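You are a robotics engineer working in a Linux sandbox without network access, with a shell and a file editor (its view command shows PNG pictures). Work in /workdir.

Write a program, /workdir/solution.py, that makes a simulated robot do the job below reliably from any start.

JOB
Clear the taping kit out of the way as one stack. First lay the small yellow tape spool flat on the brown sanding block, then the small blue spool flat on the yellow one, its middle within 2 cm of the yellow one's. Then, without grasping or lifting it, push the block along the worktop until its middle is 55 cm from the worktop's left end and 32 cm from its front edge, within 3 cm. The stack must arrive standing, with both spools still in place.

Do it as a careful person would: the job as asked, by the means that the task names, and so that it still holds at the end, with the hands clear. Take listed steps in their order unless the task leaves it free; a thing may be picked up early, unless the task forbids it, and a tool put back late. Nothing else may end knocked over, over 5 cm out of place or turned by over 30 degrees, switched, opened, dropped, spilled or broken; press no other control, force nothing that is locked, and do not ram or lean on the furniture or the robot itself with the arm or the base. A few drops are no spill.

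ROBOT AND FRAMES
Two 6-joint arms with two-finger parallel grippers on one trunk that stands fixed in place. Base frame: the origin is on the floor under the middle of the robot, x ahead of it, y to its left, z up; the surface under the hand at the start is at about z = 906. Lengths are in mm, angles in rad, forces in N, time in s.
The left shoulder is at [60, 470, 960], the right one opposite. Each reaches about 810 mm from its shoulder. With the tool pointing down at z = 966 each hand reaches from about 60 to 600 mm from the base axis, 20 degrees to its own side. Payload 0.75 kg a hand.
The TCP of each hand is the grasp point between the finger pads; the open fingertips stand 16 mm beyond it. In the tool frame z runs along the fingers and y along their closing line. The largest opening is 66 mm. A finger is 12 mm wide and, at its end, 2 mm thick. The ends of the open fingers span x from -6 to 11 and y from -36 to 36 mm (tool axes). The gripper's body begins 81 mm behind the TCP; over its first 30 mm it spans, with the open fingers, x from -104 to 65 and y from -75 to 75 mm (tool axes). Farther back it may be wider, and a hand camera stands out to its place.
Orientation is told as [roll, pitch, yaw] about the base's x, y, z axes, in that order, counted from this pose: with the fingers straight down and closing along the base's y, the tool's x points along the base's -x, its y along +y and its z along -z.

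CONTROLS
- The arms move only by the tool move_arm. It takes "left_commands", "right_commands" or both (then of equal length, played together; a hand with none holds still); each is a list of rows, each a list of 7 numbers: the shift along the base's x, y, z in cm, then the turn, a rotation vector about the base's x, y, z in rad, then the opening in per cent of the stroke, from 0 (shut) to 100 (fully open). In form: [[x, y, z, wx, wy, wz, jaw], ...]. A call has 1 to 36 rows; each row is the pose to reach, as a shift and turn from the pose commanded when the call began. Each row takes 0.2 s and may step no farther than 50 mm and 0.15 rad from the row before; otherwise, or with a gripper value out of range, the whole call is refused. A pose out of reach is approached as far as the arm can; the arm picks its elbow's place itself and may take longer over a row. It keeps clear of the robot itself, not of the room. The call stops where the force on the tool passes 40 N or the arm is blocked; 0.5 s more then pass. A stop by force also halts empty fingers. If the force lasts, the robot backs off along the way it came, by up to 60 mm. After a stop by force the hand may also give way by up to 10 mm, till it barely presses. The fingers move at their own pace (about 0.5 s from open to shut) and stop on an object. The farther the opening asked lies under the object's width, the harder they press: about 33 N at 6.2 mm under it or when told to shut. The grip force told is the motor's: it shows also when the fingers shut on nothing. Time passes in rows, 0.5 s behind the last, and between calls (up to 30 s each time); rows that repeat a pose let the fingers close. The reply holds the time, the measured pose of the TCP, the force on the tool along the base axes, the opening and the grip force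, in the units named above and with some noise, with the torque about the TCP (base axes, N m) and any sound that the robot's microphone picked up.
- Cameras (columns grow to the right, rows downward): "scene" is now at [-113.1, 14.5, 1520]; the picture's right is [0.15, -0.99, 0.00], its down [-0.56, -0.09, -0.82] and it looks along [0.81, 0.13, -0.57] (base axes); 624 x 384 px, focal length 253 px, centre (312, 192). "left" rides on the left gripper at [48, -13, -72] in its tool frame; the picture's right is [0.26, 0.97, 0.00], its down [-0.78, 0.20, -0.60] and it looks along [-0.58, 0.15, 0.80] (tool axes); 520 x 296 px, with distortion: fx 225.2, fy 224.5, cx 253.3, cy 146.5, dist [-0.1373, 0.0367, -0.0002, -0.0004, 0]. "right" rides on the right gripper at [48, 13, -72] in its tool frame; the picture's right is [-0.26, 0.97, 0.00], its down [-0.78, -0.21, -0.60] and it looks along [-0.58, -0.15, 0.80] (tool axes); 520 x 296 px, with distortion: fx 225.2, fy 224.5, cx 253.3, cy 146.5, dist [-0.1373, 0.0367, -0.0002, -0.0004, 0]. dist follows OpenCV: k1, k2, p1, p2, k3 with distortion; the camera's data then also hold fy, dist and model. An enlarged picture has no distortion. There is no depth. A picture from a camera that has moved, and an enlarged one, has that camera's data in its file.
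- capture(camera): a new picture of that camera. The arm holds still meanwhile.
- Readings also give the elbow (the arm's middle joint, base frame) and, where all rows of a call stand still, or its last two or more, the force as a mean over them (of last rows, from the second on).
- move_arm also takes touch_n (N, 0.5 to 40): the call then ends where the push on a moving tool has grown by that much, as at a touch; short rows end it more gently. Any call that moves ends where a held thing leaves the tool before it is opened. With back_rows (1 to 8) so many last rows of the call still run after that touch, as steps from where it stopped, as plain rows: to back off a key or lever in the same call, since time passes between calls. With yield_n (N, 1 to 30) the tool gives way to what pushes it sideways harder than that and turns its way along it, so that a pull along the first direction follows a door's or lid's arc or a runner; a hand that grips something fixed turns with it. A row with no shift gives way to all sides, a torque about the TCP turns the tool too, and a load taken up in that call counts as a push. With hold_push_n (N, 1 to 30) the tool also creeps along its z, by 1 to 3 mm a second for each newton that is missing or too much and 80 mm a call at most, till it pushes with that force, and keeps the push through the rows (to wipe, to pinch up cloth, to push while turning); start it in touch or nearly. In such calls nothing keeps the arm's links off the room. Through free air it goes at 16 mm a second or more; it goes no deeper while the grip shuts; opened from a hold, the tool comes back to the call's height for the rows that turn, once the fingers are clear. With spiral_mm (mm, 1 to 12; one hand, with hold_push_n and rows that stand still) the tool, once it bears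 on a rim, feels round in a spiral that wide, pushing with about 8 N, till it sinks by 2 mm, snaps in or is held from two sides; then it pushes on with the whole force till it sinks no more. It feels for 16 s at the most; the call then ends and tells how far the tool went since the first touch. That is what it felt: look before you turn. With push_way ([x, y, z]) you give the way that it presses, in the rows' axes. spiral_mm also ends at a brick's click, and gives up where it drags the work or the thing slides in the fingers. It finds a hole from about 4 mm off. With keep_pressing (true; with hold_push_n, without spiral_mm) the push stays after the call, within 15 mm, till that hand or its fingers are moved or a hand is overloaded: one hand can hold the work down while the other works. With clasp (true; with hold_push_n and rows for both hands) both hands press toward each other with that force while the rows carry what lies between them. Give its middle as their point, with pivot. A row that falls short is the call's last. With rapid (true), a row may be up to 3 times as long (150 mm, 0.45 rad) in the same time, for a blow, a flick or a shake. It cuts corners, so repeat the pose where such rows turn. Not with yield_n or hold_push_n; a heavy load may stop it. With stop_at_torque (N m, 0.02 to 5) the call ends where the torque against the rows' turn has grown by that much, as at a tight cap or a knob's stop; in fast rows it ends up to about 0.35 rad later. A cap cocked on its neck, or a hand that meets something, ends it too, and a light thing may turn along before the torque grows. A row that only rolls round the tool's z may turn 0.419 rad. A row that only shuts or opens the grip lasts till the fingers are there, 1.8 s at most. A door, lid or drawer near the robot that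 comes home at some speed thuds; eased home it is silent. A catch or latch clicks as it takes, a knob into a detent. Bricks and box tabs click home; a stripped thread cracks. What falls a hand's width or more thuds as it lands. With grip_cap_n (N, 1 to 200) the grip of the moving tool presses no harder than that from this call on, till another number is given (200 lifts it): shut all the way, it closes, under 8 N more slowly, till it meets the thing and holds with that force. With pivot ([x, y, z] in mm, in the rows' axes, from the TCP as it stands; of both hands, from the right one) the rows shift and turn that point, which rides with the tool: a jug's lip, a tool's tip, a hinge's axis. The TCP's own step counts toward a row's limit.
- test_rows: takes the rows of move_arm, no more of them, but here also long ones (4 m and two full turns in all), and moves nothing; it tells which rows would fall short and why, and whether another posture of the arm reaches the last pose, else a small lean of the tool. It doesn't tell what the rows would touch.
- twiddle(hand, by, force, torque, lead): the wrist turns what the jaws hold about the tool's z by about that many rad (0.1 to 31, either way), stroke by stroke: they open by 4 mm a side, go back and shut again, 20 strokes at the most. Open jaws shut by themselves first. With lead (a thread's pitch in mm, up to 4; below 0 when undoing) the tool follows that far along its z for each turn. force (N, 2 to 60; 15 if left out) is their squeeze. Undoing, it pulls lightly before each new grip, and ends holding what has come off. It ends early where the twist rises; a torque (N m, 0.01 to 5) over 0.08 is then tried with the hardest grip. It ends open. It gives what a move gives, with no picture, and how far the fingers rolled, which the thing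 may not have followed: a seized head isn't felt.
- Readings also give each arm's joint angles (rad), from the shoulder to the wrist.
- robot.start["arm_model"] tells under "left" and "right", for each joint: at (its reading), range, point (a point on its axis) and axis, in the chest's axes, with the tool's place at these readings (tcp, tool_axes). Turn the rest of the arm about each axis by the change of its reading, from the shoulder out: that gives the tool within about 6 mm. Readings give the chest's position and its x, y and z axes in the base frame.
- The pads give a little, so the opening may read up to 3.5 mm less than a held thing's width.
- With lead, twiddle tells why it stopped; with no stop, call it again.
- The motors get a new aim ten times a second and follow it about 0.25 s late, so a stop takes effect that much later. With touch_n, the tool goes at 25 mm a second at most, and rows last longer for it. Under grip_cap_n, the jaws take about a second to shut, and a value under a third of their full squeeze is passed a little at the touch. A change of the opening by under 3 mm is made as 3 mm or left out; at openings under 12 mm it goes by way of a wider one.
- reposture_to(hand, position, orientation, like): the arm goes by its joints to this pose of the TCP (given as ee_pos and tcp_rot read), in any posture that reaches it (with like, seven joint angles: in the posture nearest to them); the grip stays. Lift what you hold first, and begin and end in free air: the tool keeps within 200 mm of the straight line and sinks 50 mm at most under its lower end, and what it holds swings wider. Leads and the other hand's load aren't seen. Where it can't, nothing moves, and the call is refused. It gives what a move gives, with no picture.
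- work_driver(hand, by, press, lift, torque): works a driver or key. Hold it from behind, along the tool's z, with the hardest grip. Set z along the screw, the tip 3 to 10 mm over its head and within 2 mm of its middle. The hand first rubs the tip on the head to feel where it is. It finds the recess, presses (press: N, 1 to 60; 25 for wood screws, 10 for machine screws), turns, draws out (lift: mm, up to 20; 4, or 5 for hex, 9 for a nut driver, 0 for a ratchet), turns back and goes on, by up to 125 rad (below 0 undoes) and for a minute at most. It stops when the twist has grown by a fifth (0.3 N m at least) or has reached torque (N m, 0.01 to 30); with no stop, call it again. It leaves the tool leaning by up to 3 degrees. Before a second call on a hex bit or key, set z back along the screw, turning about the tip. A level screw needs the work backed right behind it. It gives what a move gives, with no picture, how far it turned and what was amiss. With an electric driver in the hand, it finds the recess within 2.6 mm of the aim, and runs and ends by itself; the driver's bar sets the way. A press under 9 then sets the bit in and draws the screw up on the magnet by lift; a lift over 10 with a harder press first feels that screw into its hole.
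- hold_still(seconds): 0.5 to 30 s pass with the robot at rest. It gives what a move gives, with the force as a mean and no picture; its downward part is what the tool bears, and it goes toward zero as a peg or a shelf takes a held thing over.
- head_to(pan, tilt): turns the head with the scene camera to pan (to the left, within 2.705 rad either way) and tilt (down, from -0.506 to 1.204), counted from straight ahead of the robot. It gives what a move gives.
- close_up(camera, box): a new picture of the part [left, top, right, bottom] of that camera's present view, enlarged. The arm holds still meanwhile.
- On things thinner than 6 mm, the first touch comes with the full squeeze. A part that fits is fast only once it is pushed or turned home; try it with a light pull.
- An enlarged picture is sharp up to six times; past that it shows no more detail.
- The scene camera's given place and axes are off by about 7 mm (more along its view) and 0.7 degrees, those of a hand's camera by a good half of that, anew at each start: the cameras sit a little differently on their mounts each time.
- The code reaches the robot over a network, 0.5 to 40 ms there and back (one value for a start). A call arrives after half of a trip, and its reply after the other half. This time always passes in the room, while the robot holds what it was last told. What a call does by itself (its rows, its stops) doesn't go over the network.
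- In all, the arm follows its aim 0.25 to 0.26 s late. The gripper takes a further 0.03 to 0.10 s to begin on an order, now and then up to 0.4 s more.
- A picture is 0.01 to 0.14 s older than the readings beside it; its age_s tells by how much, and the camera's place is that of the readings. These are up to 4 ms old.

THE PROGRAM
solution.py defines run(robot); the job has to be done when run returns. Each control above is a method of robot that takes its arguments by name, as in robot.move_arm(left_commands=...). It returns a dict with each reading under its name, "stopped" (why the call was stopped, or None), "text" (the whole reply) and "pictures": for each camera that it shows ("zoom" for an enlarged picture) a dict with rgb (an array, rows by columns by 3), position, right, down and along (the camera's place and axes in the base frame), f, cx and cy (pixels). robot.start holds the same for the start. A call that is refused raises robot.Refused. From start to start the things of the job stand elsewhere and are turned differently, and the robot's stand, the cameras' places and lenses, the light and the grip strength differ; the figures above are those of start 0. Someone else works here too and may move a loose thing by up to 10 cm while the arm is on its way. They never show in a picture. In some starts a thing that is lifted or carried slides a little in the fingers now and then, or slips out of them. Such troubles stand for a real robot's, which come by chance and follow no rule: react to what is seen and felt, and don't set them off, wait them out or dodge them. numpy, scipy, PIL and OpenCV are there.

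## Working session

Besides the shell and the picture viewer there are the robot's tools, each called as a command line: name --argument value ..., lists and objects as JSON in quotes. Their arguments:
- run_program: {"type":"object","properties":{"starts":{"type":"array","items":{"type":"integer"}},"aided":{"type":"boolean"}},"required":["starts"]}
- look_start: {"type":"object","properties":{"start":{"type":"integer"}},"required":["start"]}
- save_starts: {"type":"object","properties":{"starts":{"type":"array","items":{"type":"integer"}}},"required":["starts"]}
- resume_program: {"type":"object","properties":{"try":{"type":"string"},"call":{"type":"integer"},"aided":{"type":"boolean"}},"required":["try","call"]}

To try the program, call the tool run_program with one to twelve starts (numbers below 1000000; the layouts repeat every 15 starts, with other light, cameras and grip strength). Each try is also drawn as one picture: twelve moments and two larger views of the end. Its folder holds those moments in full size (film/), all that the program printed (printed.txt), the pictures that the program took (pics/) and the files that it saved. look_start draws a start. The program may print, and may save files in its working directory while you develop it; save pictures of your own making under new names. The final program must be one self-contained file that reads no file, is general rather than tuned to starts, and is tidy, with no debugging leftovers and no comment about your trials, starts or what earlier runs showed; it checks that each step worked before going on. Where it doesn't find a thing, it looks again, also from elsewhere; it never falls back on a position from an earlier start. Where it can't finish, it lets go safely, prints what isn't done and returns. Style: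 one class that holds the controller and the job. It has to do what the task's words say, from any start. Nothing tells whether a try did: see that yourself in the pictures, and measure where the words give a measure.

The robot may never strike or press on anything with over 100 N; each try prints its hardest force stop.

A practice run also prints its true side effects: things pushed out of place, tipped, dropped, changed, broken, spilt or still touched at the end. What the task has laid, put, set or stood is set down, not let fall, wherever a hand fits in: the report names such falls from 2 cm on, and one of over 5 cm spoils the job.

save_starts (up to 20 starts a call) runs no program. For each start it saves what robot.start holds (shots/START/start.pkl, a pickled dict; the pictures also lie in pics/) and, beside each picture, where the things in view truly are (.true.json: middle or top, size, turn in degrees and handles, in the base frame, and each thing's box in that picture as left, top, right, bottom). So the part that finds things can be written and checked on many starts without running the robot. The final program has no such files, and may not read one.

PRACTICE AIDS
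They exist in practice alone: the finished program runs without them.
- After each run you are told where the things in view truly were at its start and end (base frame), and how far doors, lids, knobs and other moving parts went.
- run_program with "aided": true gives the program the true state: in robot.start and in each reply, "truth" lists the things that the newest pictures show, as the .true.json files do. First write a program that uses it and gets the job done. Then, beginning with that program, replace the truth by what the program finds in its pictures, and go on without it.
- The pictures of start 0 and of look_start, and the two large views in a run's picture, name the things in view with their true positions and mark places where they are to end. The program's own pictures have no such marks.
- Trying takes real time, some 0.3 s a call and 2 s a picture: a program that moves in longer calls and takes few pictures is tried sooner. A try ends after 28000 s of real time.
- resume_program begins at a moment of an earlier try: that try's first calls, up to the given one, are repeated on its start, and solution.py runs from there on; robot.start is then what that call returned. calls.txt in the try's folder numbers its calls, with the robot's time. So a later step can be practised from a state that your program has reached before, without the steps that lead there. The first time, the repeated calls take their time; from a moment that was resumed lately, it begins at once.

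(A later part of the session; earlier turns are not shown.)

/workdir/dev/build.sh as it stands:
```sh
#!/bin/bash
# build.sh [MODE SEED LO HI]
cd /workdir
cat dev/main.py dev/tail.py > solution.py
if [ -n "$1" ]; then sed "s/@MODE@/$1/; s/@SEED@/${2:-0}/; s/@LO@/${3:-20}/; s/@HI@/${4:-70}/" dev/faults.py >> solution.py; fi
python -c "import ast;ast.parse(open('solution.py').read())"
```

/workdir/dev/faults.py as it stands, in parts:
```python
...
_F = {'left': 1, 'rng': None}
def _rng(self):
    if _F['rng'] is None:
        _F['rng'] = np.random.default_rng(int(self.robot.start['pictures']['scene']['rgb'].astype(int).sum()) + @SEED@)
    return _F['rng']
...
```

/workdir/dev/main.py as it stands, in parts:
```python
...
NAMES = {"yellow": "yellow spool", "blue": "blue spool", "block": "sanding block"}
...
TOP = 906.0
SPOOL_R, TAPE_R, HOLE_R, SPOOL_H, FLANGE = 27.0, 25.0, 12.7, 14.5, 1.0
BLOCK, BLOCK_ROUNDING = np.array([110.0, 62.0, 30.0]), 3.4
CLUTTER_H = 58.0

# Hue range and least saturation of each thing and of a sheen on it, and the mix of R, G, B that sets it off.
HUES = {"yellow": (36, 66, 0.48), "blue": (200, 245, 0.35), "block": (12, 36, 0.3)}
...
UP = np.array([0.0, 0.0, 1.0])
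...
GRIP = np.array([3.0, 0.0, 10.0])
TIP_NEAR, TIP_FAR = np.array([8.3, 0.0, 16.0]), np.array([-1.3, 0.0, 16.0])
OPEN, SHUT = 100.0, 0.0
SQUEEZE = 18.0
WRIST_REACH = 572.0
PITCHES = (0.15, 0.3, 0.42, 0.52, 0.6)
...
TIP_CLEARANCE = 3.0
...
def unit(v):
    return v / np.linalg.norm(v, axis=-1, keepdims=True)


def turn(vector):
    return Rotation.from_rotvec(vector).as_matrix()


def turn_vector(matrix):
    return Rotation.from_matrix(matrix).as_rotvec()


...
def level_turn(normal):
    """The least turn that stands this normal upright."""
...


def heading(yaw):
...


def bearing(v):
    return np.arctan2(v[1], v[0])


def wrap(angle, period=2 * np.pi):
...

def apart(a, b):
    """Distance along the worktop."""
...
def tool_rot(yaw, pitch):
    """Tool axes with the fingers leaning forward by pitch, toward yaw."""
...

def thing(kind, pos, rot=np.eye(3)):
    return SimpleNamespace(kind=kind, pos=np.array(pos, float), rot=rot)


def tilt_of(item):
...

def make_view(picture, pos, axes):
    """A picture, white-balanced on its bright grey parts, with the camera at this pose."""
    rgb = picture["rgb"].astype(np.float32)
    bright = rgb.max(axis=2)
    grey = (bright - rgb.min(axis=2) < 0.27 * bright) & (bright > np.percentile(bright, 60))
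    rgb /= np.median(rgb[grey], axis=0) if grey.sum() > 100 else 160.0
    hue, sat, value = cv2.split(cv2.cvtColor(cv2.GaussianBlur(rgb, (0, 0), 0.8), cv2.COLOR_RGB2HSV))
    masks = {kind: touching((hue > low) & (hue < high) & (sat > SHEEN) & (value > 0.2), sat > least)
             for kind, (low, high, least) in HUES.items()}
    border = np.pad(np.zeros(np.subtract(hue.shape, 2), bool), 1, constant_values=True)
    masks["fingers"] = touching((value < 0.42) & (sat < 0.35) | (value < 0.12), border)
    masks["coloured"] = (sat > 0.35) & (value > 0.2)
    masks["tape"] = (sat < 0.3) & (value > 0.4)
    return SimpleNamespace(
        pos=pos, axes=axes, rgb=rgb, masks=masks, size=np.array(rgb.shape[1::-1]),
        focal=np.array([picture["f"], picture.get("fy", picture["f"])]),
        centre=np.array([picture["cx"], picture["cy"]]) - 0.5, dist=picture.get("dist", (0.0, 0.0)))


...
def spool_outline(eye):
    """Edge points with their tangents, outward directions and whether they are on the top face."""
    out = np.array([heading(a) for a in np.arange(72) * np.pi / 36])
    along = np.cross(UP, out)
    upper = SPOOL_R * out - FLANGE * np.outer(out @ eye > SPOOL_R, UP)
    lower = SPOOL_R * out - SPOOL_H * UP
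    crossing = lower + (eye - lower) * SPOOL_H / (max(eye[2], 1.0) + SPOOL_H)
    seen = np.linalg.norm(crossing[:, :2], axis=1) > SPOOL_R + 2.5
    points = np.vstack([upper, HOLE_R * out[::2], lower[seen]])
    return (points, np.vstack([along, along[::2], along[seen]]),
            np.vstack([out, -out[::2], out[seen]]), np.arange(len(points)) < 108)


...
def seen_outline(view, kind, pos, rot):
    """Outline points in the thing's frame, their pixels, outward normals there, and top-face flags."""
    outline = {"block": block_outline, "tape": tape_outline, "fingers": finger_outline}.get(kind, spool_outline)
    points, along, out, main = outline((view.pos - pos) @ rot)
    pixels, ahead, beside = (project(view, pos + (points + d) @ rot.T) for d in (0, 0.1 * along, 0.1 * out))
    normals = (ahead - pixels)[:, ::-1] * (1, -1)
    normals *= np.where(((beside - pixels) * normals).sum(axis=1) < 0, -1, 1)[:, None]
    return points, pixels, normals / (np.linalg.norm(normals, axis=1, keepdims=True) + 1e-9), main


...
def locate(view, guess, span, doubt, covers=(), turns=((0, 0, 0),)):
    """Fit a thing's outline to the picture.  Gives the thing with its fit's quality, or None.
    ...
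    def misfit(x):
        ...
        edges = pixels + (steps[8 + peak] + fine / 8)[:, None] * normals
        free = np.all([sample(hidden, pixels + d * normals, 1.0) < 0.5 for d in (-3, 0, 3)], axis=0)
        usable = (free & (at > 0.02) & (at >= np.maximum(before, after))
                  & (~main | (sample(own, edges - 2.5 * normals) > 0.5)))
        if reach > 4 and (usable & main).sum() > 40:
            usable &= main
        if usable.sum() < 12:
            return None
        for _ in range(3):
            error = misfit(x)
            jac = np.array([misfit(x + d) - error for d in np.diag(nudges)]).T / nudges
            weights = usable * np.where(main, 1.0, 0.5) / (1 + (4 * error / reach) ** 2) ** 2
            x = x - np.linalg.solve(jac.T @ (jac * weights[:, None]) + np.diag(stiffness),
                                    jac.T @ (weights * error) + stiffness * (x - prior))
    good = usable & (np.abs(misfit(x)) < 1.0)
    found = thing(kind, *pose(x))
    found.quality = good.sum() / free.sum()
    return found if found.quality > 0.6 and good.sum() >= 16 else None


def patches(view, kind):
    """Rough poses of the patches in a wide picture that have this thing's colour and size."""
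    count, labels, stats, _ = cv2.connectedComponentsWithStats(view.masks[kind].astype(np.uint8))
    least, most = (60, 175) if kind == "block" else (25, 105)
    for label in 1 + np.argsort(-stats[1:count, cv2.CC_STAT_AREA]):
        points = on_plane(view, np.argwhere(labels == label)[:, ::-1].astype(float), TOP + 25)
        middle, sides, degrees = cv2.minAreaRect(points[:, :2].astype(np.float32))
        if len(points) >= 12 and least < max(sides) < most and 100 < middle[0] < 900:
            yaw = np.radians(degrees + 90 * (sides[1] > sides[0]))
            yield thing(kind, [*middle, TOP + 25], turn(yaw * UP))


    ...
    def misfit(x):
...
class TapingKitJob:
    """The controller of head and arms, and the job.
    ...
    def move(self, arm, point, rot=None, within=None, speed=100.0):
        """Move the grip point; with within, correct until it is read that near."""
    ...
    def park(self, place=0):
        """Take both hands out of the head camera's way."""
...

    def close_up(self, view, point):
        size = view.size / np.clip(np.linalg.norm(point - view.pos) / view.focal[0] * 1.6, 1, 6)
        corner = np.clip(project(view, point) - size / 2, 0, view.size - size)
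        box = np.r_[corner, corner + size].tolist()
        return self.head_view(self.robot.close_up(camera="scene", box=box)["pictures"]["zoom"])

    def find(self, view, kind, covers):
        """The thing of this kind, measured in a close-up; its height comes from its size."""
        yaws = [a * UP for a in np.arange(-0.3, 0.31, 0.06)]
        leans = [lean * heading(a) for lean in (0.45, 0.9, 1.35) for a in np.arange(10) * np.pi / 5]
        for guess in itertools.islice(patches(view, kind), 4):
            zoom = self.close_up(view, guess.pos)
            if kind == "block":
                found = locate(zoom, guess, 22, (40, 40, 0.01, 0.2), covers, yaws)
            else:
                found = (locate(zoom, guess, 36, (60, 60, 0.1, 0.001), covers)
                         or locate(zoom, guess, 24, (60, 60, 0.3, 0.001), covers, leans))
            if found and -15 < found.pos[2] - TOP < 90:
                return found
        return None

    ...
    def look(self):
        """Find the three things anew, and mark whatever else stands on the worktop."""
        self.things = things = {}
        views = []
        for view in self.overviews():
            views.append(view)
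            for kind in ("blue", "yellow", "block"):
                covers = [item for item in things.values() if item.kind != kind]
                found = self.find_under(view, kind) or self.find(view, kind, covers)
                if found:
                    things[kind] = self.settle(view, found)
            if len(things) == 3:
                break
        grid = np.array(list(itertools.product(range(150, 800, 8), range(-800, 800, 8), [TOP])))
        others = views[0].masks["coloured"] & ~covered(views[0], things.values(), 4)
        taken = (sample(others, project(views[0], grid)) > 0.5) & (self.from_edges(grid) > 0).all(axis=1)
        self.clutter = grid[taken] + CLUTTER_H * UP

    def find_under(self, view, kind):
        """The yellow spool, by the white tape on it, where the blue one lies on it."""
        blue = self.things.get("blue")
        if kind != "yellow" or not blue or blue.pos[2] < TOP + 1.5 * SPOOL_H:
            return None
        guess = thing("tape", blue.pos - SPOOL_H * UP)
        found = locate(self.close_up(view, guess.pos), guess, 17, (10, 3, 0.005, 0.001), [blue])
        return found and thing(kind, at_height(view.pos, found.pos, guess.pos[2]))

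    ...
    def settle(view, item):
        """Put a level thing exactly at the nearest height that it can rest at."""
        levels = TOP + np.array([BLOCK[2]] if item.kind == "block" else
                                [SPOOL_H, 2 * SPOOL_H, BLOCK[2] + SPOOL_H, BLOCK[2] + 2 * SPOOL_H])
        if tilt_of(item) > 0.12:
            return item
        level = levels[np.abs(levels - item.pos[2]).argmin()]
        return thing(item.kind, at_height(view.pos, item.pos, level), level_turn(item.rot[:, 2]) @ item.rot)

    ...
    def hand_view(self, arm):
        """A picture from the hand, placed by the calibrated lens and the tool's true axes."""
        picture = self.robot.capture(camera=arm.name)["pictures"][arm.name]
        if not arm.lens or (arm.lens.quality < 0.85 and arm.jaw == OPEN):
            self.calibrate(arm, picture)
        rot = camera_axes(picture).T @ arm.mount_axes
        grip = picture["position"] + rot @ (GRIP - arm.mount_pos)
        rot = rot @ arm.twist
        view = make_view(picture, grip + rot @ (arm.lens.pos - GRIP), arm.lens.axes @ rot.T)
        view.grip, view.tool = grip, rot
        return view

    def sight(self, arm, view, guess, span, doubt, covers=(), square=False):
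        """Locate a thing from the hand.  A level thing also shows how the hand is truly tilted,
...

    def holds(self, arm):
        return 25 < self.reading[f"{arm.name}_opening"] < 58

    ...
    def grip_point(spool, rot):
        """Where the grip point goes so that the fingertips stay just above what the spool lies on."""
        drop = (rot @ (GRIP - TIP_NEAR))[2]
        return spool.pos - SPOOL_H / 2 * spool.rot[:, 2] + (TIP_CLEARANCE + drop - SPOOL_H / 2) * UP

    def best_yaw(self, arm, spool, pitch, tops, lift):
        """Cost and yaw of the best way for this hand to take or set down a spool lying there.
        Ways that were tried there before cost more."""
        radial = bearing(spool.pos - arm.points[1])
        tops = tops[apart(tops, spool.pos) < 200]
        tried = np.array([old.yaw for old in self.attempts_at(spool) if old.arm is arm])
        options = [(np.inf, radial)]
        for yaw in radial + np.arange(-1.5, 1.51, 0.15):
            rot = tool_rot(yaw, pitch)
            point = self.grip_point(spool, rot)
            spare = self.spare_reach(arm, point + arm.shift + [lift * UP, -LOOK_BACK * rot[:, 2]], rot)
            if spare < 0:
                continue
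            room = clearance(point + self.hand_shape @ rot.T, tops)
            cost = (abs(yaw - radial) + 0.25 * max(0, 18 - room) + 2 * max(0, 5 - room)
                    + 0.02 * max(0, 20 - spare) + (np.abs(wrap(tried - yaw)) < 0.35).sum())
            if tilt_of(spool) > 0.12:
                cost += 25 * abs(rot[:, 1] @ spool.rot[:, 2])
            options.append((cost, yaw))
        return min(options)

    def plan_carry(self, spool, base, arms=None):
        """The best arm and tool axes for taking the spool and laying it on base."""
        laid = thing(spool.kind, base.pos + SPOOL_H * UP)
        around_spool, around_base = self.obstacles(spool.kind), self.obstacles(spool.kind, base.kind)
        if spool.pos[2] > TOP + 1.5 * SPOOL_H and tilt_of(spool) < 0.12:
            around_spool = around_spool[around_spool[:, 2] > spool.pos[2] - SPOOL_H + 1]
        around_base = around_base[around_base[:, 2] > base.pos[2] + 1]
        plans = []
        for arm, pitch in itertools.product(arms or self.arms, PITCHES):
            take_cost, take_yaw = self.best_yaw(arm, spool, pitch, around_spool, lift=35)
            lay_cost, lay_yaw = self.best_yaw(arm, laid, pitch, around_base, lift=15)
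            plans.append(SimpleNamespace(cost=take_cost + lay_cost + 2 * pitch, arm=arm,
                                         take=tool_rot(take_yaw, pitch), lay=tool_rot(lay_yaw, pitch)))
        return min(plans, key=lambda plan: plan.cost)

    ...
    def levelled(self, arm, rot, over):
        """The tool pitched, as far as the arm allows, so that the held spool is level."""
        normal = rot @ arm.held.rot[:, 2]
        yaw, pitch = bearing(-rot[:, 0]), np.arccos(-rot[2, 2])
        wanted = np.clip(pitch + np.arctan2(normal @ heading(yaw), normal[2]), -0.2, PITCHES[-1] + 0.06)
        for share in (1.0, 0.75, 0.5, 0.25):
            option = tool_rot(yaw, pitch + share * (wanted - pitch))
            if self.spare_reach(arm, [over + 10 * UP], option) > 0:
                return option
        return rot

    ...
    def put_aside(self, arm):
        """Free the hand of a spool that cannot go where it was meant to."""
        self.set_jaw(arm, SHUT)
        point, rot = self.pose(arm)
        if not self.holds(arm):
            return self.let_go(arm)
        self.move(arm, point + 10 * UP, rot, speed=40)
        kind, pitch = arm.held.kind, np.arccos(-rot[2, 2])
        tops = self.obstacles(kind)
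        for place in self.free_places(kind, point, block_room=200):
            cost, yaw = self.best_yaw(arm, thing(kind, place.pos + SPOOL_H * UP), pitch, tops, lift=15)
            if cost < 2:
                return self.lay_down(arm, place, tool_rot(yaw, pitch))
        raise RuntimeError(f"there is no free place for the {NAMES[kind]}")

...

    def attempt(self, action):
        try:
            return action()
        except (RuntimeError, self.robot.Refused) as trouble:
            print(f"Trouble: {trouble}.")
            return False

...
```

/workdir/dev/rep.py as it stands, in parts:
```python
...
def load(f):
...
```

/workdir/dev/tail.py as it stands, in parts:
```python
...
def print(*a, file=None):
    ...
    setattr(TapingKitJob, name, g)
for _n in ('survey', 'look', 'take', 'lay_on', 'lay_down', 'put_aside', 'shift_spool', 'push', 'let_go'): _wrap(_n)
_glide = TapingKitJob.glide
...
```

run_program --starts '[100,101,102,103,104,105,106,107,108,109,110,111]' --aided false

```text
start 100: the program ran to its end; ended at 196 s after 134 calls; force stops 0; side effects: none; picture: runs/021_start100/film.png
truly, at the start (base frame, mm): thread seal tape spool middle [461.0, -113.0, 913.0], turned -152.0 degrees; sanding block middle [400.0, 100.0, 921.0], turned -90.0 degrees; thread seal tape spool middle [281.0, 158.0, 913.0], turned -149.0 degrees; microfibre cloth middle [438.0, -311.0, 922.0], its own corners [[482.0, -239.0, 909.0], [520.0, -334.0, 913.0], [456.0, -431.0, 922.0], [428.0, -265.0, 931.0]], 43% lying open; far left unit top drawer middle [466.0, 341.0, 759.0], slid to 0.0 (shut 0.0, open 420.0)
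truly, at the end (base frame, mm): thread seal tape spool middle [547.0, 104.0, 943.0], turned -110.0 degrees; sanding block middle [550.0, 103.0, 921.0], turned -85.0 degrees; thread seal tape spool middle [547.0, 105.0, 958.0], turned -137.0 degrees; microfibre cloth middle [438.0, -311.0, 922.0], its own corners [[482.0, -239.0, 909.0], [520.0, -334.0, 913.0], [456.0, -431.0, 922.0], [428.0, -265.0, 931.0]], 43% lying open
truly, parts that move: far left unit top drawer slides from 0 (shut) to 420 (open) mm: 0 at the start, 0 to 0 on the way, 0 at the end; inner left unit top drawer slides from 0 (shut) to 420 (open) mm: 0 at the start, 0 to 0 on the way, 0 at the end; inner left unit second drawer slides from 0 (shut) to 420 (open) mm: 0 at the start, 0 to 0 on the way, 0 at the end; far left unit second drawer slides from 0 (shut) to 420 (open) mm: 0 at the start, 0 to 0 on the way, 0 at the end
Done: the stack stands 553 mm from the left end and 321 mm from the front.

start 101: the program ran to its end; ended at 158 s after 110 calls; force stops 0; side effects: none; picture: runs/021_start101/film.png
truly, at the start (base frame, mm): thread seal tape spool middle [408.0, -74.0, 913.0], turned 17.0 degrees; sanding block middle [500.0, 150.0, 921.0], turned -90.0 degrees; thread seal tape spool middle [401.0, 173.0, 913.0], turned 157.0 degrees; microfibre cloth middle [538.0, -261.0, 922.0], its own corners [[582.0, -189.0, 909.0], [620.0, -284.0, 913.0], [556.0, -381.0, 922.0], [528.0, -215.0, 931.0]], 43% lying open; far left unit top drawer middle [566.0, 391.0, 759.0], slid to 0.0 (shut 0.0, open 420.0)
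truly, at the end (base frame, mm): thread seal tape spool middle [644.0, 165.0, 943.0], turned 42.0 degrees; sanding block middle [646.0, 163.0, 921.0], turned -84.0 degrees; thread seal tape spool middle [645.0, 166.0, 958.0], turned 166.0 degrees; microfibre cloth middle [538.0, -261.0, 922.0], its own corners [[582.0, -189.0, 909.0], [620.0, -284.0, 913.0], [556.0, -381.0, 922.0], [528.0, -215.0, 931.0]], 43% lying open
truly, parts that move: far left unit top drawer slides from 0 (shut) to 420 (open) mm: 0 at the start, 0 to 0 on the way, 0 at the end; inner left unit top drawer slides from 0 (shut) to 420 (open) mm: 0 at the start, 0 to 0 on the way, 0 at the end; far left unit second drawer slides from 0 (shut) to 420 (open) mm: 0 at the start, 0 to 0 on the way, 0 at the end
Done: the stack stands 543 mm from the left end and 319 mm from the front.

start 102: the program ran to its end; ended at 200 s after 138 calls; force stops 0; side effects: none; picture: runs/021_start102/film.png
truly, at the start (base frame, mm): thread seal tape spool middle [425.0, -99.0, 913.0], turned -98.0 degrees; sanding block middle [450.0, 150.0, 921.0], turned -90.0 degrees; thread seal tape spool middle [382.0, 338.0, 913.0], turned 154.0 degrees; microfibre cloth middle [488.0, -261.0, 922.0], its own corners [[532.0, -189.0, 909.0], [570.0, -284.0, 913.0], [506.0, -381.0, 922.0], [478.0, -215.0, 931.0]], 43% lying open; far left unit top drawer middle [516.0, 391.0, 759.0], slid to 0.0 (shut 0.0, open 420.0)
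truly, at the end (base frame, mm): thread seal tape spool middle [596.0, 154.0, 943.0], turned -71.0 degrees; sanding block middle [599.0, 154.0, 921.0], turned -85.0 degrees; thread seal tape spool middle [596.0, 154.0, 958.0], turned 138.0 degrees; microfibre cloth middle [488.0, -261.0, 922.0], its own corners [[532.0, -189.0, 909.0], [570.0, -284.0, 913.0], [506.0, -381.0, 922.0], [478.0, -215.0, 931.0]], 43% lying open
truly, parts that move: far left unit top drawer slides from 0 (shut) to 420 (open) mm: 0 at the start, 0 to 0 on the way, 0 at the end; inner left unit top drawer slides from 0 (shut) to 420 (open) mm: 0 at the start, 0 to 0 on the way, 0 at the end; inner left unit second drawer slides from 0 (shut) to 420 (open) mm: 0 at the start, 0 to 0 on the way, 0 at the end; far left unit second drawer slides from 0 (shut) to 420 (open) mm: 0 at the start, 0 to 0 on the way, 0 at the end
Done: the stack stands 553 mm from the left end and 321 mm from the front.

start 103: the program ran to its end; ended at 196 s after 140 calls; force stops 0; side effects: none; picture: runs/021_start103/film.png
truly, at the start (base frame, mm): thread seal tape spool middle [496.0, -47.0, 913.0], turned -28.0 degrees; sanding block middle [450.0, 150.0, 921.0], turned -90.0 degrees; thread seal tape spool middle [465.0, 420.0, 913.0], turned -24.0 degrees; far left unit top drawer middle [516.0, 391.0, 759.0], slid to 0.0 (shut 0.0, open 420.0); microfibre cloth middle [488.0, -261.0, 922.0], its own corners [[532.0, -189.0, 909.0], [570.0, -284.0, 913.0], [506.0, -381.0, 922.0], [478.0, -215.0, 931.0]], 43% lying open
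truly, at the end (base frame, mm): thread seal tape spool middle [595.0, 161.0, 943.0], turned 6.0 degrees; sanding block middle [597.0, 159.0, 921.0], turned -85.0 degrees; thread seal tape spool middle [595.0, 163.0, 958.0], turned -54.0 degrees; microfibre cloth middle [488.0, -261.0, 922.0], its own corners [[532.0, -189.0, 909.0], [570.0, -284.0, 913.0], [506.0, -381.0, 922.0], [478.0, -215.0, 931.0]], 43% lying open
truly, parts that move: far left unit top drawer slides from 0 (shut) to 420 (open) mm: 0 at the start, 0 to 0 on the way, 0 at the end; inner left unit top drawer slides from 0 (shut) to 420 (open) mm: 0 at the start, 0 to 0 on the way, 0 at the end; inner left unit second drawer slides from 0 (shut) to 420 (open) mm: 0 at the start, 0 to 0 on the way, 0 at the end; far left unit second drawer slides from 0 (shut) to 420 (open) mm: 0 at the start, 0 to 0 on the way, 0 at the end
Done: the stack stands 546 mm from the left end and 320 mm from the front.

start 104: the program ran to its end; ended at 191 s after 137 calls; force stops 0; side effects: none; picture: runs/021_start104/film.png
truly, at the start (base frame, mm): thread seal tape spool middle [394.0, -106.0, 913.0], turned 142.0 degrees; sanding block middle [400.0, 150.0, 921.0], turned -90.0 degrees; thread seal tape spool middle [397.0, 431.0, 913.0], turned 35.0 degrees; microfibre cloth middle [438.0, -261.0, 922.0], its own corners [[482.0, -189.0, 909.0], [520.0, -284.0, 913.0], [456.0, -381.0, 922.0], [428.0, -215.0, 931.0]], 43% lying open; far left unit top drawer middle [466.0, 391.0, 759.0], slid to 0.0 (shut 0.0, open 420.0); inner left unit top drawer middle [457.0, -285.0, 759.0], slid to 0.0 (shut 0.0, open 420.0)
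truly, at the end (base frame, mm): thread seal tape spool middle [550.0, 156.0, 943.0], turned 160.0 degrees; sanding block middle [550.0, 155.0, 921.0], turned -99.0 degrees; thread seal tape spool middle [552.0, 155.0, 958.0], turned -16.0 degrees; microfibre cloth middle [438.0, -261.0, 922.0], its own corners [[482.0, -189.0, 909.0], [520.0, -284.0, 913.0], [456.0, -381.0, 922.0], [428.0, -215.0, 931.0]], 43% lying open; far left unit top drawer middle [466.0, 391.0, 759.0], slid to 0.0 (shut 0.0, open 420.0)
truly, parts that move: far left unit top drawer slides from 0 (shut) to 420 (open) mm: 0 at the start, 0 to 0 on the way, 0 at the end; inner left unit top drawer slides from 0 (shut) to 420 (open) mm: 0 at the start, 0 to 0 on the way, 0 at the end; inner left unit second drawer slides from 0 (shut) to 420 (open) mm: 0 at the start, 0 to 0 on the way, 0 at the end; far left unit second drawer slides from 0 (shut) to 420 (open) mm: 0 at the start, 0 to 0 on the way, 0 at the end
Done: the stack stands 550 mm from the left end and 323 mm from the front.

start 105: the program ran to its end; ended at 169 s after 120 calls; force stops 0; side effects: none; picture: runs/021_start105/film.png
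truly, at the start (base frame, mm): thread seal tape spool middle [371.0, -124.0, 913.0], turned -45.0 degrees; sanding block middle [450.0, 150.0, 921.0], turned -90.0 degrees; thread seal tape spool middle [533.0, 278.0, 913.0], turned 135.0 degrees; microfibre cloth middle [488.0, -261.0, 922.0], its own corners [[532.0, -189.0, 909.0], [570.0, -284.0, 913.0], [506.0, -381.0, 922.0], [478.0, -215.0, 931.0]], 43% lying open; far left unit top drawer middle [516.0, 391.0, 759.0], slid to 0.0 (shut 0.0, open 420.0)
truly, at the end (base frame, mm): thread seal tape spool middle [595.0, 165.0, 943.0], turned -18.0 degrees; sanding block middle [599.0, 164.0, 921.0], turned -84.0 degrees; thread seal tape spool middle [596.0, 164.0, 958.0], turned 122.0 degrees; microfibre cloth middle [488.0, -261.0, 922.0], its own corners [[532.0, -189.0, 909.0], [570.0, -284.0, 913.0], [506.0, -381.0, 922.0], [478.0, -215.0, 931.0]], 43% lying open
truly, parts that move: far left unit top drawer slides from 0 (shut) to 420 (open) mm: 0 at the start, 0 to 0 on the way, 0 at the end; inner left unit top drawer slides from 0 (shut) to 420 (open) mm: 0 at the start, 0 to 0 on the way, 0 at the end; inner left unit second drawer slides from 0 (shut) to 420 (open) mm: 0 at the start, 0 to 0 on the way, 0 at the end; far left unit second drawer slides from 0 (shut) to 420 (open) mm: 0 at the start, 0 to 0 on the way, 0 at the end
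Done: the stack stands 544 mm from the left end and 320 mm from the front.

start 106: the program ran to its end; ended at 192 s after 136 calls; force stops 0; side effects: none; picture: runs/021_start106/film.png
truly, at the start (base frame, mm): thread seal tape spool middle [305.0, -216.0, 913.0], turned 35.0 degrees; sanding block middle [400.0, -100.0, 921.0], turned -90.0 degrees; thread seal tape spool middle [402.0, 110.0, 913.0], turned -60.0 degrees; far left unit top drawer middle [466.0, 141.0, 759.0], slid to 0.0 (shut 0.0, open 420.0); microfibre cloth middle [438.0, -511.0, 922.0], its own corners [[482.0, -439.0, 909.0], [520.0, -534.0, 913.0], [456.0, -631.0, 922.0], [428.0, -465.0, 931.0]], 43% lying open
truly, at the end (base frame, mm): thread seal tape spool middle [548.0, -99.0, 943.0], turned 39.0 degrees; sanding block middle [549.0, -99.0, 921.0], turned -88.0 degrees; thread seal tape spool middle [549.0, -100.0, 958.0], turned -94.0 degrees; microfibre cloth middle [438.0, -511.0, 922.0], its own corners [[482.0, -439.0, 909.0], [520.0, -534.0, 913.0], [456.0, -631.0, 922.0], [428.0, -465.0, 931.0]], 43% lying open; inner left unit top drawer middle [457.0, -535.0, 759.0], slid to 0.0 (shut 0.0, open 420.0)
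truly, parts that move: far left unit top drawer slides from 0 (shut) to 420 (open) mm: 0 at the start, 0 to 0 on the way, 0 at the end; inner left unit top drawer slides from 0 (shut) to 420 (open) mm: 0 at the start, 0 to 0 on the way, 0 at the end; far left unit second drawer slides from 0 (shut) to 420 (open) mm: 0 at the start, 0 to 0 on the way, 0 at the end
Done: the stack stands 556 mm from the left end and 321 mm from the front.

start 107: the program ran to its end; ended at 148 s after 109 calls; force stops 0; side effects: none; picture: runs/021_start107/film.png
truly, at the start (base frame, mm): thread seal tape spool middle [383.0, 19.0, 913.0], turned -144.0 degrees; sanding block middle [450.0, 150.0, 921.0], turned -90.0 degrees; thread seal tape spool middle [406.0, 365.0, 913.0], turned -14.0 degrees; microfibre cloth middle [488.0, -261.0, 922.0], its own corners [[532.0, -189.0, 909.0], [570.0, -284.0, 913.0], [506.0, -381.0, 922.0], [478.0, -215.0, 931.0]], 43% lying open; far left unit top drawer middle [516.0, 391.0, 759.0], slid to 0.0 (shut 0.0, open 420.0)
truly, at the end (base frame, mm): thread seal tape spool middle [594.0, 164.0, 943.0], turned -122.0 degrees; sanding block middle [598.0, 163.0, 921.0], turned -83.0 degrees; thread seal tape spool middle [594.0, 164.0, 958.0], turned -28.0 degrees; microfibre cloth middle [488.0, -261.0, 922.0], its own corners [[532.0, -189.0, 909.0], [570.0, -284.0, 913.0], [506.0, -381.0, 922.0], [478.0, -215.0, 931.0]], 43% lying open
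truly, parts that move: far left unit top drawer slides from 0 (shut) to 420 (open) mm: 0 at the start, 0 to 0 on the way, 0 at the end; inner left unit top drawer slides from 0 (shut) to 420 (open) mm: 0 at the start, 0 to 0 on the way, 0 at the end; far left unit second drawer slides from 0 (shut) to 420 (open) mm: 0 at the start, 0 to 0 on the way, 0 at the end
Done: the stack stands 542 mm from the left end and 321 mm from the front.

start 108: the program ran to its end; ended at 153 s after 106 calls; force stops 0; side effects: none; picture: runs/021_start108/film.png
truly, at the start (base frame, mm): thread seal tape spool middle [334.0, 7.0, 913.0], turned -92.0 degrees; sanding block middle [450.0, 100.0, 921.0], turned -90.0 degrees; thread seal tape spool middle [477.0, 246.0, 913.0], turned 138.0 degrees; far left unit top drawer middle [516.0, 341.0, 759.0], slid to 0.0 (shut 0.0, open 420.0); microfibre cloth middle [488.0, -311.0, 922.0], its own corners [[532.0, -239.0, 909.0], [570.0, -334.0, 913.0], [506.0, -431.0, 922.0], [478.0, -265.0, 931.0]], 43% lying open
truly, at the end (base frame, mm): thread seal tape spool middle [596.0, 112.0, 943.0], turned -70.0 degrees; sanding block middle [600.0, 110.0, 921.0], turned -84.0 degrees; thread seal tape spool middle [596.0, 112.0, 958.0], turned 127.0 degrees; microfibre cloth middle [488.0, -311.0, 922.0], its own corners [[532.0, -239.0, 909.0], [570.0, -334.0, 913.0], [506.0, -431.0, 922.0], [478.0, -265.0, 931.0]], 43% lying open
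truly, parts that move: far left unit top drawer slides from 0 (shut) to 420 (open) mm: 0 at the start, 0 to 0 on the way, 0 at the end; inner left unit top drawer slides from 0 (shut) to 420 (open) mm: 0 at the start, 0 to 0 on the way, 0 at the end; far left unit second drawer slides from 0 (shut) to 420 (open) mm: 0 at the start, 0 to 0 on the way, 0 at the end
Done: the stack stands 547 mm from the left end and 322 mm from the front.

start 109: the program ran to its end; ended at 163 s after 119 calls; force stops 0; side effects: none; picture: runs/021_start109/film.png
truly, at the start (base frame, mm): thread seal tape spool middle [466.0, 16.0, 913.0], turned -140.0 degrees; sanding block middle [500.0, 150.0, 921.0], turned -90.0 degrees; thread seal tape spool middle [477.0, 332.0, 913.0], turned -114.0 degrees; tool box left catch middle [642.0, -788.0, 1028.0], turned to 0.0 degrees (shut 0.0, open 100.0); microfibre cloth middle [538.0, -261.0, 922.0], its own corners [[582.0, -189.0, 909.0], [620.0, -284.0, 913.0], [556.0, -381.0, 922.0], [528.0, -215.0, 931.0]], 43% lying open; far left unit top drawer middle [566.0, 391.0, 759.0], slid to 0.0 (shut 0.0, open 420.0)
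truly, at the end (base frame, mm): thread seal tape spool middle [646.0, 156.0, 943.0], turned -124.0 degrees; sanding block middle [649.0, 156.0, 921.0], turned -86.0 degrees; thread seal tape spool middle [647.0, 156.0, 958.0], turned -129.0 degrees; microfibre cloth middle [538.0, -261.0, 922.0], its own corners [[582.0, -189.0, 909.0], [620.0, -284.0, 913.0], [556.0, -381.0, 922.0], [528.0, -215.0, 931.0]], 43% lying open
truly, parts that move: tool box left catch turns from 0 (shut) to 100 (open) degrees: 0 at the start, 0 to 0 on the way, 0 at the end; far left unit top drawer slides from 0 (shut) to 420 (open) mm: 0 at the start, 0 to 0 on the way, 0 at the end; inner left unit top drawer slides from 0 (shut) to 420 (open) mm: 0 at the start, 0 to 0 on the way, 0 at the end; far left unit second drawer slides from 0 (shut) to 420 (open) mm: 0 at the start, 0 to 0 on the way, 0 at the end
Done: the stack stands 551 mm from the left end and 321 mm from the front.

start 110: the program ran to its end; ended at 160 s after 111 calls; force stops 0; side effects: none; picture: runs/021_start110/film.png
truly, at the start (base frame, mm): thread seal tape spool middle [351.0, -162.0, 913.0], turned -1.0 degrees; sanding block middle [400.0, 100.0, 921.0], turned -90.0 degrees; thread seal tape spool middle [362.0, 288.0, 913.0], turned 120.0 degrees; microfibre cloth middle [438.0, -311.0, 922.0], its own corners [[482.0, -239.0, 909.0], [520.0, -334.0, 913.0], [456.0, -431.0, 922.0], [428.0, -265.0, 931.0]], 43% lying open; far left unit top drawer middle [466.0, 341.0, 759.0], slid to 0.0 (shut 0.0, open 420.0)
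truly, at the end (base frame, mm): thread seal tape spool middle [546.0, 108.0, 943.0], turned 36.0 degrees; sanding block middle [551.0, 108.0, 921.0], turned -75.0 degrees; thread seal tape spool middle [547.0, 107.0, 958.0], turned 118.0 degrees; microfibre cloth middle [438.0, -311.0, 922.0], its own corners [[482.0, -239.0, 909.0], [520.0, -334.0, 913.0], [456.0, -431.0, 922.0], [428.0, -265.0, 931.0]], 43% lying open
truly, parts that move: far left unit top drawer slides from 0 (shut) to 420 (open) mm: 0 at the start, 0 to 0 on the way, 0 at the end; inner left unit top drawer slides from 0 (shut) to 420 (open) mm: 0 at the start, 0 to 0 on the way, 0 at the end; inner left unit second drawer slides from 0 (shut) to 420 (open) mm: 0 at the start, 0 to 0 on the way, 0 at the end; far left unit second drawer slides from 0 (shut) to 420 (open) mm: 0 at the start, 0 to 0 on the way, 0 at the end
Done: the stack stands 547 mm from the left end and 322 mm from the front.

start 111: the program ran to its end; ended at 151 s after 113 calls; force stops 0; side effects: none; picture: runs/021_start111/film.png
truly, at the start (base frame, mm): thread seal tape spool middle [495.0, 53.0, 913.0], turned -103.0 degrees; sanding block middle [450.0, 200.0, 921.0], turned -90.0 degrees; thread seal tape spool middle [367.0, 346.0, 913.0], turned -140.0 degrees; microfibre cloth middle [488.0, -211.0, 922.0], its own corners [[532.0, -139.0, 909.0], [570.0, -234.0, 913.0], [506.0, -331.0, 922.0], [478.0, -165.0, 931.0]], 43% lying open; far left unit top drawer middle [516.0, 441.0, 759.0], slid to 0.0 (shut 0.0, open 420.0)
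truly, at the end (base frame, mm): thread seal tape spool middle [595.0, 207.0, 943.0], turned -89.0 degrees; sanding block middle [598.0, 207.0, 921.0], turned -86.0 degrees; thread seal tape spool middle [595.0, 207.0, 958.0], turned -155.0 degrees; microfibre cloth middle [488.0, -211.0, 922.0], its own corners [[532.0, -139.0, 909.0], [570.0, -234.0, 913.0], [506.0, -331.0, 922.0], [478.0, -165.0, 931.0]], 43% lying open
truly, parts that move: far left unit top drawer slides from 0 (shut) to 420 (open) mm: 0 at the start, 0 to 0 on the way, 0 at the end; inner left unit top drawer slides from 0 (shut) to 420 (open) mm: 0 at the start, 0 to 0 on the way, 0 at the end; far left unit second drawer slides from 0 (shut) to 420 (open) mm: 0 at the start, 0 to 0 on the way, 0 at the end
Done: the stack stands 549 mm from the left end and 322 mm from the front.
```

```bash
cd /workdir/dev && cat > slides.py <<'E'
import glob,sys,pickle,numpy as np,main as M
np.set_printoptions(precision=1,suppress=True,linewidth=200)
for f in sorted(sum([glob.glob(f'../runs/{p}_start*/log.pkl') for p in sys.argv[1:]],[])):
    L=pickle.load(open(f,'rb')); out=[]
    for e in L:
        if e[0]=='locate' and e[4]['kind'] in('yellow','blue') and tuple(e[6][:2]) in((10,10),(15,15)):
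            if e[9] is None: out.append((e[1],'None')); continue
            d=np.linalg.norm(e[9]['pos']-e[4]['pos']); a=np.degrees(np.arccos(min(1,e[9]['rot'][:,2]@e[4]['rot'][:,2])))
            if d>3 or a>3: out.append((e[1],e[4]['kind'][0],round(float(d),1),round(float(a))))
    if out: print(f.split('/')[2],out)
E
python slides.py 021 018 016 013 012; python stats.py 021 | cut -c1-200 | awk 'NR==1 || /\(0\.[0-7][0-9]?,|\(0,/'
```

```text
012_start41 [(51, 'y', 4.0, 2), (108, 'y', 4.9, 1)]
013_start41 [(28, 'y', 6.3, 1)]
016_start48 [(26, 'y', 5.6, 1)]
016_start49 [(130, 'None'), (130, 'None')]
018_start44 [(47, 'y', 3.4, 0)]
018_start59 [(52, 'y', 2.1, 3)]
021_start101 [(28, 'y', 5.6, 0)]
021_start111 [(56, 'b', 2.3, 4)]
021_start100 maxF 27; 021_start101 maxF 28; 021_start102 maxF 27; 021_start103 maxF 25; 021_start104 maxF 25; 021_start105 maxF 29; 021_start106 maxF 28; 021_start107 maxF 21; 021_start108 maxF 26; 02
(False, 'yellow', 8) 80 median 0.96 [(0.67, '021_start101', 28), (0.69, '021_start101', 30), (0.74, '021_start108', 29), (0.74, '021_start110', 28)]
```

```bash
cd /workdir/dev && cp main.py main_021.py && python - <<'E'
s=open('main.py').read()
def rep(a,b):
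    global s
    assert s.count(a)==1,(s.count(a),a)
    s=s.replace(a,b)
rep('''    """Edge points with their tangents, outward directions and whether they are on the top face."""
''','''    """Edge points with their tangents, outward directions and whether they are on the face in view."""
    if eye[2] < -SPOOL_H / 2:
        points, *rest = spool_outline(eye * (1, 1, -1) - SPOOL_H * UP)
        return points * (1, 1, -1) - SPOOL_H * UP, *rest
''')
rep('''    """Outline points in the thing's frame, their pixels, outward normals there, and top-face flags."""''',
    '''    """Outline points in the thing's frame, their pixels, outward normals there, and the main ones."""''')
rep('''        for _ in range(3):
            error = misfit(x)
            jac = np.array([misfit(x + d) - error for d in np.diag(nudges)]).T / nudges
            weights = usable * np.where(main, 1.0, 0.5) / (1 + (4 * error / reach) ** 2) ** 2
''','''        worth = np.where(main, 1.0, 0.5)
        for _ in range(3):
            error = misfit(x)
            jac = np.array([misfit(x + d) - error for d in np.diag(nudges)]).T / nudges
            weights = usable * worth / (1 + (4 * error / reach) ** 2) ** 2
''')
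rep("found.quality = good.sum() / free.sum()","found.quality = (worth @ good) / (worth @ free)")
rep('''def patches(view, kind):
''','''def locate_leaning(view, guess, covers):
    """Fit a spool that may lean any way.  Opposite slants look alike, so each side is tried apart."""
    eye, fits = unit(view.pos - guess.pos), []
    across = unit(np.cross(eye, UP))
    for sector in np.split(np.arange(20) * np.pi / 10, 5):
        normals = [turn(a * eye) @ turn(slant * across) @ eye for a in sector for slant in SLANTS]
        turns = [-turn_vector(level_turn(np.copysign(1, n[2]) * n)) for n in normals]
        fits.append(locate(view, guess, 26, (60, 60, 0.3, 0.001), covers, turns))
    return max(filter(None, fits), key=lambda fit: fit.quality, default=None)


def patches(view, kind):
''')
rep('''CLUTTER_H = 58.0
''','''CLUTTER_H = 58.0
SLANTS = (0.35, 0.75, 1.0, 1.2, 1.35)
''')
rep('''    def close_up(self, view, point):
''','''    def close_up(self, view, point):
        if view.near:
            return view
''')
rep("def make_view(picture, pos, axes):","def make_view(picture, pos, axes, near=False):")
rep("pos=pos, axes=axes, rgb=rgb, masks=masks, size=np.array(rgb.shape[1::-1]),","pos=pos, axes=axes, near=near, rgb=rgb, masks=masks, size=np.array(rgb.shape[1::-1]),")
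rep("arm.lens.axes @ rot.T)\n","arm.lens.axes @ rot.T, near=True)\n")
rep('''        leans = [lean * heading(a) for lean in (0.45, 0.9, 1.35) for a in np.arange(10) * np.pi / 5]
''','')
rep('''                found = (locate(zoom, guess, 36, (60, 60, 0.1, 0.001), covers)
                         or locate(zoom, guess, 24, (60, 60, 0.3, 0.001), covers, leans))
''','''                found = locate(zoom, guess, 36, (60, 60, 0.1, 0.001), covers)
                if not found or tilt_of(found) > LEVEL:
                    found = locate_leaning(zoom, guess, covers) or found
''')
s=s.replace("tilt_of(item) > 0.12","tilt_of(item) > LEVEL").replace("tilt_of(spool) > 0.12","tilt_of(spool) > LEVEL").replace("tilt_of(spool) < 0.12","tilt_of(spool) < LEVEL")
rep("CLUTTER_H = 58.0\n","CLUTTER_H = 58.0\nLEVEL = 0.12\n")
rep('''        if kind != "yellow" or not blue or blue.pos[2] < TOP + 1.5 * SPOOL_H:''','''        if kind != "yellow" or not blue or blue.pos[2] < TOP + 1.5 * SPOOL_H or tilt_of(blue) > LEVEL:''')
rep('''        self.clutter = grid[taken] + CLUTTER_H * UP
''','''        self.clutter = grid[taken] + CLUTTER_H * UP
        for arm in self.arms:
            if len(things) < 3 and "block" in things:
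                self.attempt(self.look_from_hand, arm)
                self.park()
''')
rep('''    def holds(self, arm):
''','''    def look_from_hand(self, arm):
        """Look for what the head does not make out from this hand's side, measuring from the block."""
        block, others = self.things["block"], [t for t in self.things.values() if t.kind != "block"]
        way = unit((block.pos - arm.points[1]) * (1, 1, 0))
        back = max(170, apart(block.pos, arm.points[1]) - 480)
        self.move(arm, block.pos - back * way + 130 * UP, tool_rot(bearing(way), PITCHES[0]))
        guess, *covers = (thing(t.kind, t.pos + arm.shift, t.rot) for t in (block, *others))
        seen = self.sight(arm, self.hand_view(arm), guess, 42, (42, 42, 0.08, 0.1), covers, square=True)
        arm.shift = seen.pos - block.pos
        view = self.hand_view(arm)
        view.pos = view.pos - arm.shift
        for kind in NAMES.keys() - self.things.keys():
            found = self.find(view, kind, others)
            if found:
                self.things[kind] = self.settle(view, found)

    def holds(self, arm):
''')
rep('''    def attempt(self, action):
        try:
            return action()
''','''    def attempt(self, action, *arguments):
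        try:
            return action(*arguments)
''')
rep('''        """Where the grip point goes so that the fingertips stay just above what the spool lies on."""
        drop = (rot @ (GRIP - TIP_NEAR))[2]
        return spool.pos - SPOOL_H / 2 * spool.rot[:, 2] + (TIP_CLEARANCE + drop - SPOOL_H / 2) * UP
''','''        """Where the grip point goes so that the fingertips stay just above what the spool lies on.
        A leaning spool leaves room for a deeper grip."""
        drop = (rot @ (GRIP - TIP_NEAR))[2]
        middle = spool.pos - SPOOL_H / 2 * spool.rot[:, 2] + min(8, 14 * tilt_of(spool)) * rot[:, 2]
        return middle + (TIP_CLEARANCE + drop - SPOOL_H / 2) * UP
''')
rep('''                cost += 25 * abs(rot[:, 1] @ spool.rot[:, 2])
''','''                axis = spool.rot[:, 2] @ rot
                cost += 25 * abs(axis[1]) + 6 * max(0, 0.8 - abs(axis @ HAND_SIGHT))
''')
rep('''OPEN, SHUT = 100.0, 0.0
''','''HAND_SIGHT = np.array([-0.35, 0.0, 0.94])
OPEN, SHUT = 100.0, 0.0
''')
rep('''        yaw, pitch = bearing(-rot[:, 0]), np.arccos(-rot[2, 2])
        wanted = np.clip(pitch + np.arctan2(normal @ heading(yaw), normal[2]), -0.2, PITCHES[-1] + 0.06)
''','''        yaw, pitch = yaw_and_pitch(rot)
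        level = pitch + np.arctan2(normal @ heading(yaw), normal[2])
        wanted = 0.23 + np.clip(wrap(level - 0.23, np.pi), -0.43, 0.43)
''')
rep("kind, pitch = arm.held.kind, np.arccos(-rot[2, 2])","kind, pitch = arm.held.kind, yaw_and_pitch(rot)[1]")
rep('''def thing(kind, pos''','''def yaw_and_pitch(rot):
    return bearing(-rot[:, 0]), np.arcsin(-rot[2, 0])


def thing(kind, pos''')
open('main.py','w').write(s)
E
cat > tlean.py <<'E'
from rep import *
import time
print([np.round(M.yaw_and_pitch(M.tool_rot(y,p)),3).tolist() for y,p in((0.5,0.6),(-2,-0.2))])
for run,n,kind in(('020_start67',62,'blue'),('020_start74',65,'blue'),('019_start60',61,'yellow'),('019_start62',36,'yellow')):
    L,E=load(f'../runs/{run}/log.pkl'); e=[e for e in E if e.n==n and e.guess.kind==kind][-1]
    t=time.time(); f=M.locate_leaning(view(e),e.guess,e.covers)
    tr=[x for x in e.truth or [] if 'spool' in x['name']]
    print(run,f and (f.pos-7.25*f.rot[:,2],f.rot[:,2]*100,round(np.degrees(M.tilt_of(f))),round(f.quality,2)),[(x['centre'],x.get('tilt')) for x in tr],round(time.time()-t,1))
E
python tlean.py
```

```text
[[0.5, 0.6], [-2.0, -0.2]]
020_start67 (array([361. , -13. , 926.9]), array([-71.6,  69.8,   0.4]), 90, np.float64(0.75)) [([398.0, -100.0, 943.0], 0), ([359.0, -16.0, 933.0], 90)] 2.1
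020_start74 (array([395.4, 230.5, 927.1]), array([-0.9, 67.6, 73.7]), 43, np.float64(0.83)) [([400.0, 152.0, 943.0], 0), ([400.0, 222.0, 930.0], 43)] 2.1
019_start60 (array([420.4,  74.6, 925.3]), array([ -8.3, -59.6,  79.9]), 37, np.float64(0.96)) [([415.0, 72.0, 928.0], 37), ([533.0, 278.0, 913.0], 0)] 2.0
019_start62 (array([414.2,  70.8, 926.3]), array([-20.6, -65.5,  72.7]), 43, np.float64(0.98)) [([414.0, 80.0, 930.0], 43), ([406.0, 365.0, 913.0], 0)] 2.0
```

```bash
cd /workdir/dev && cat >> faults.py <<'E'
if _MODE == 'blind':          # the head cannot make out one spool until a hand has gone for it
    _find = TapingKitJob.find
    def _f(self, view, kind, covers):
        if 'kind' not in _F: _F['kind'] = ('yellow', 'blue')[_rng(self).integers(2)]; print('Trouble INJECTED blind', _F['kind'])
        if kind == _F['kind'] and not view.near and not any(a.kind == kind for a in self.attempts): return None
        return _find(self, view, kind, covers)
    TapingKitJob.find = _f
E
sed -i "s/'push', 'let_go')/'push', 'let_go', 'look_from_hand')/" tail.py; ./build.sh dropB 0 15 80
```

```text
(no output)
```

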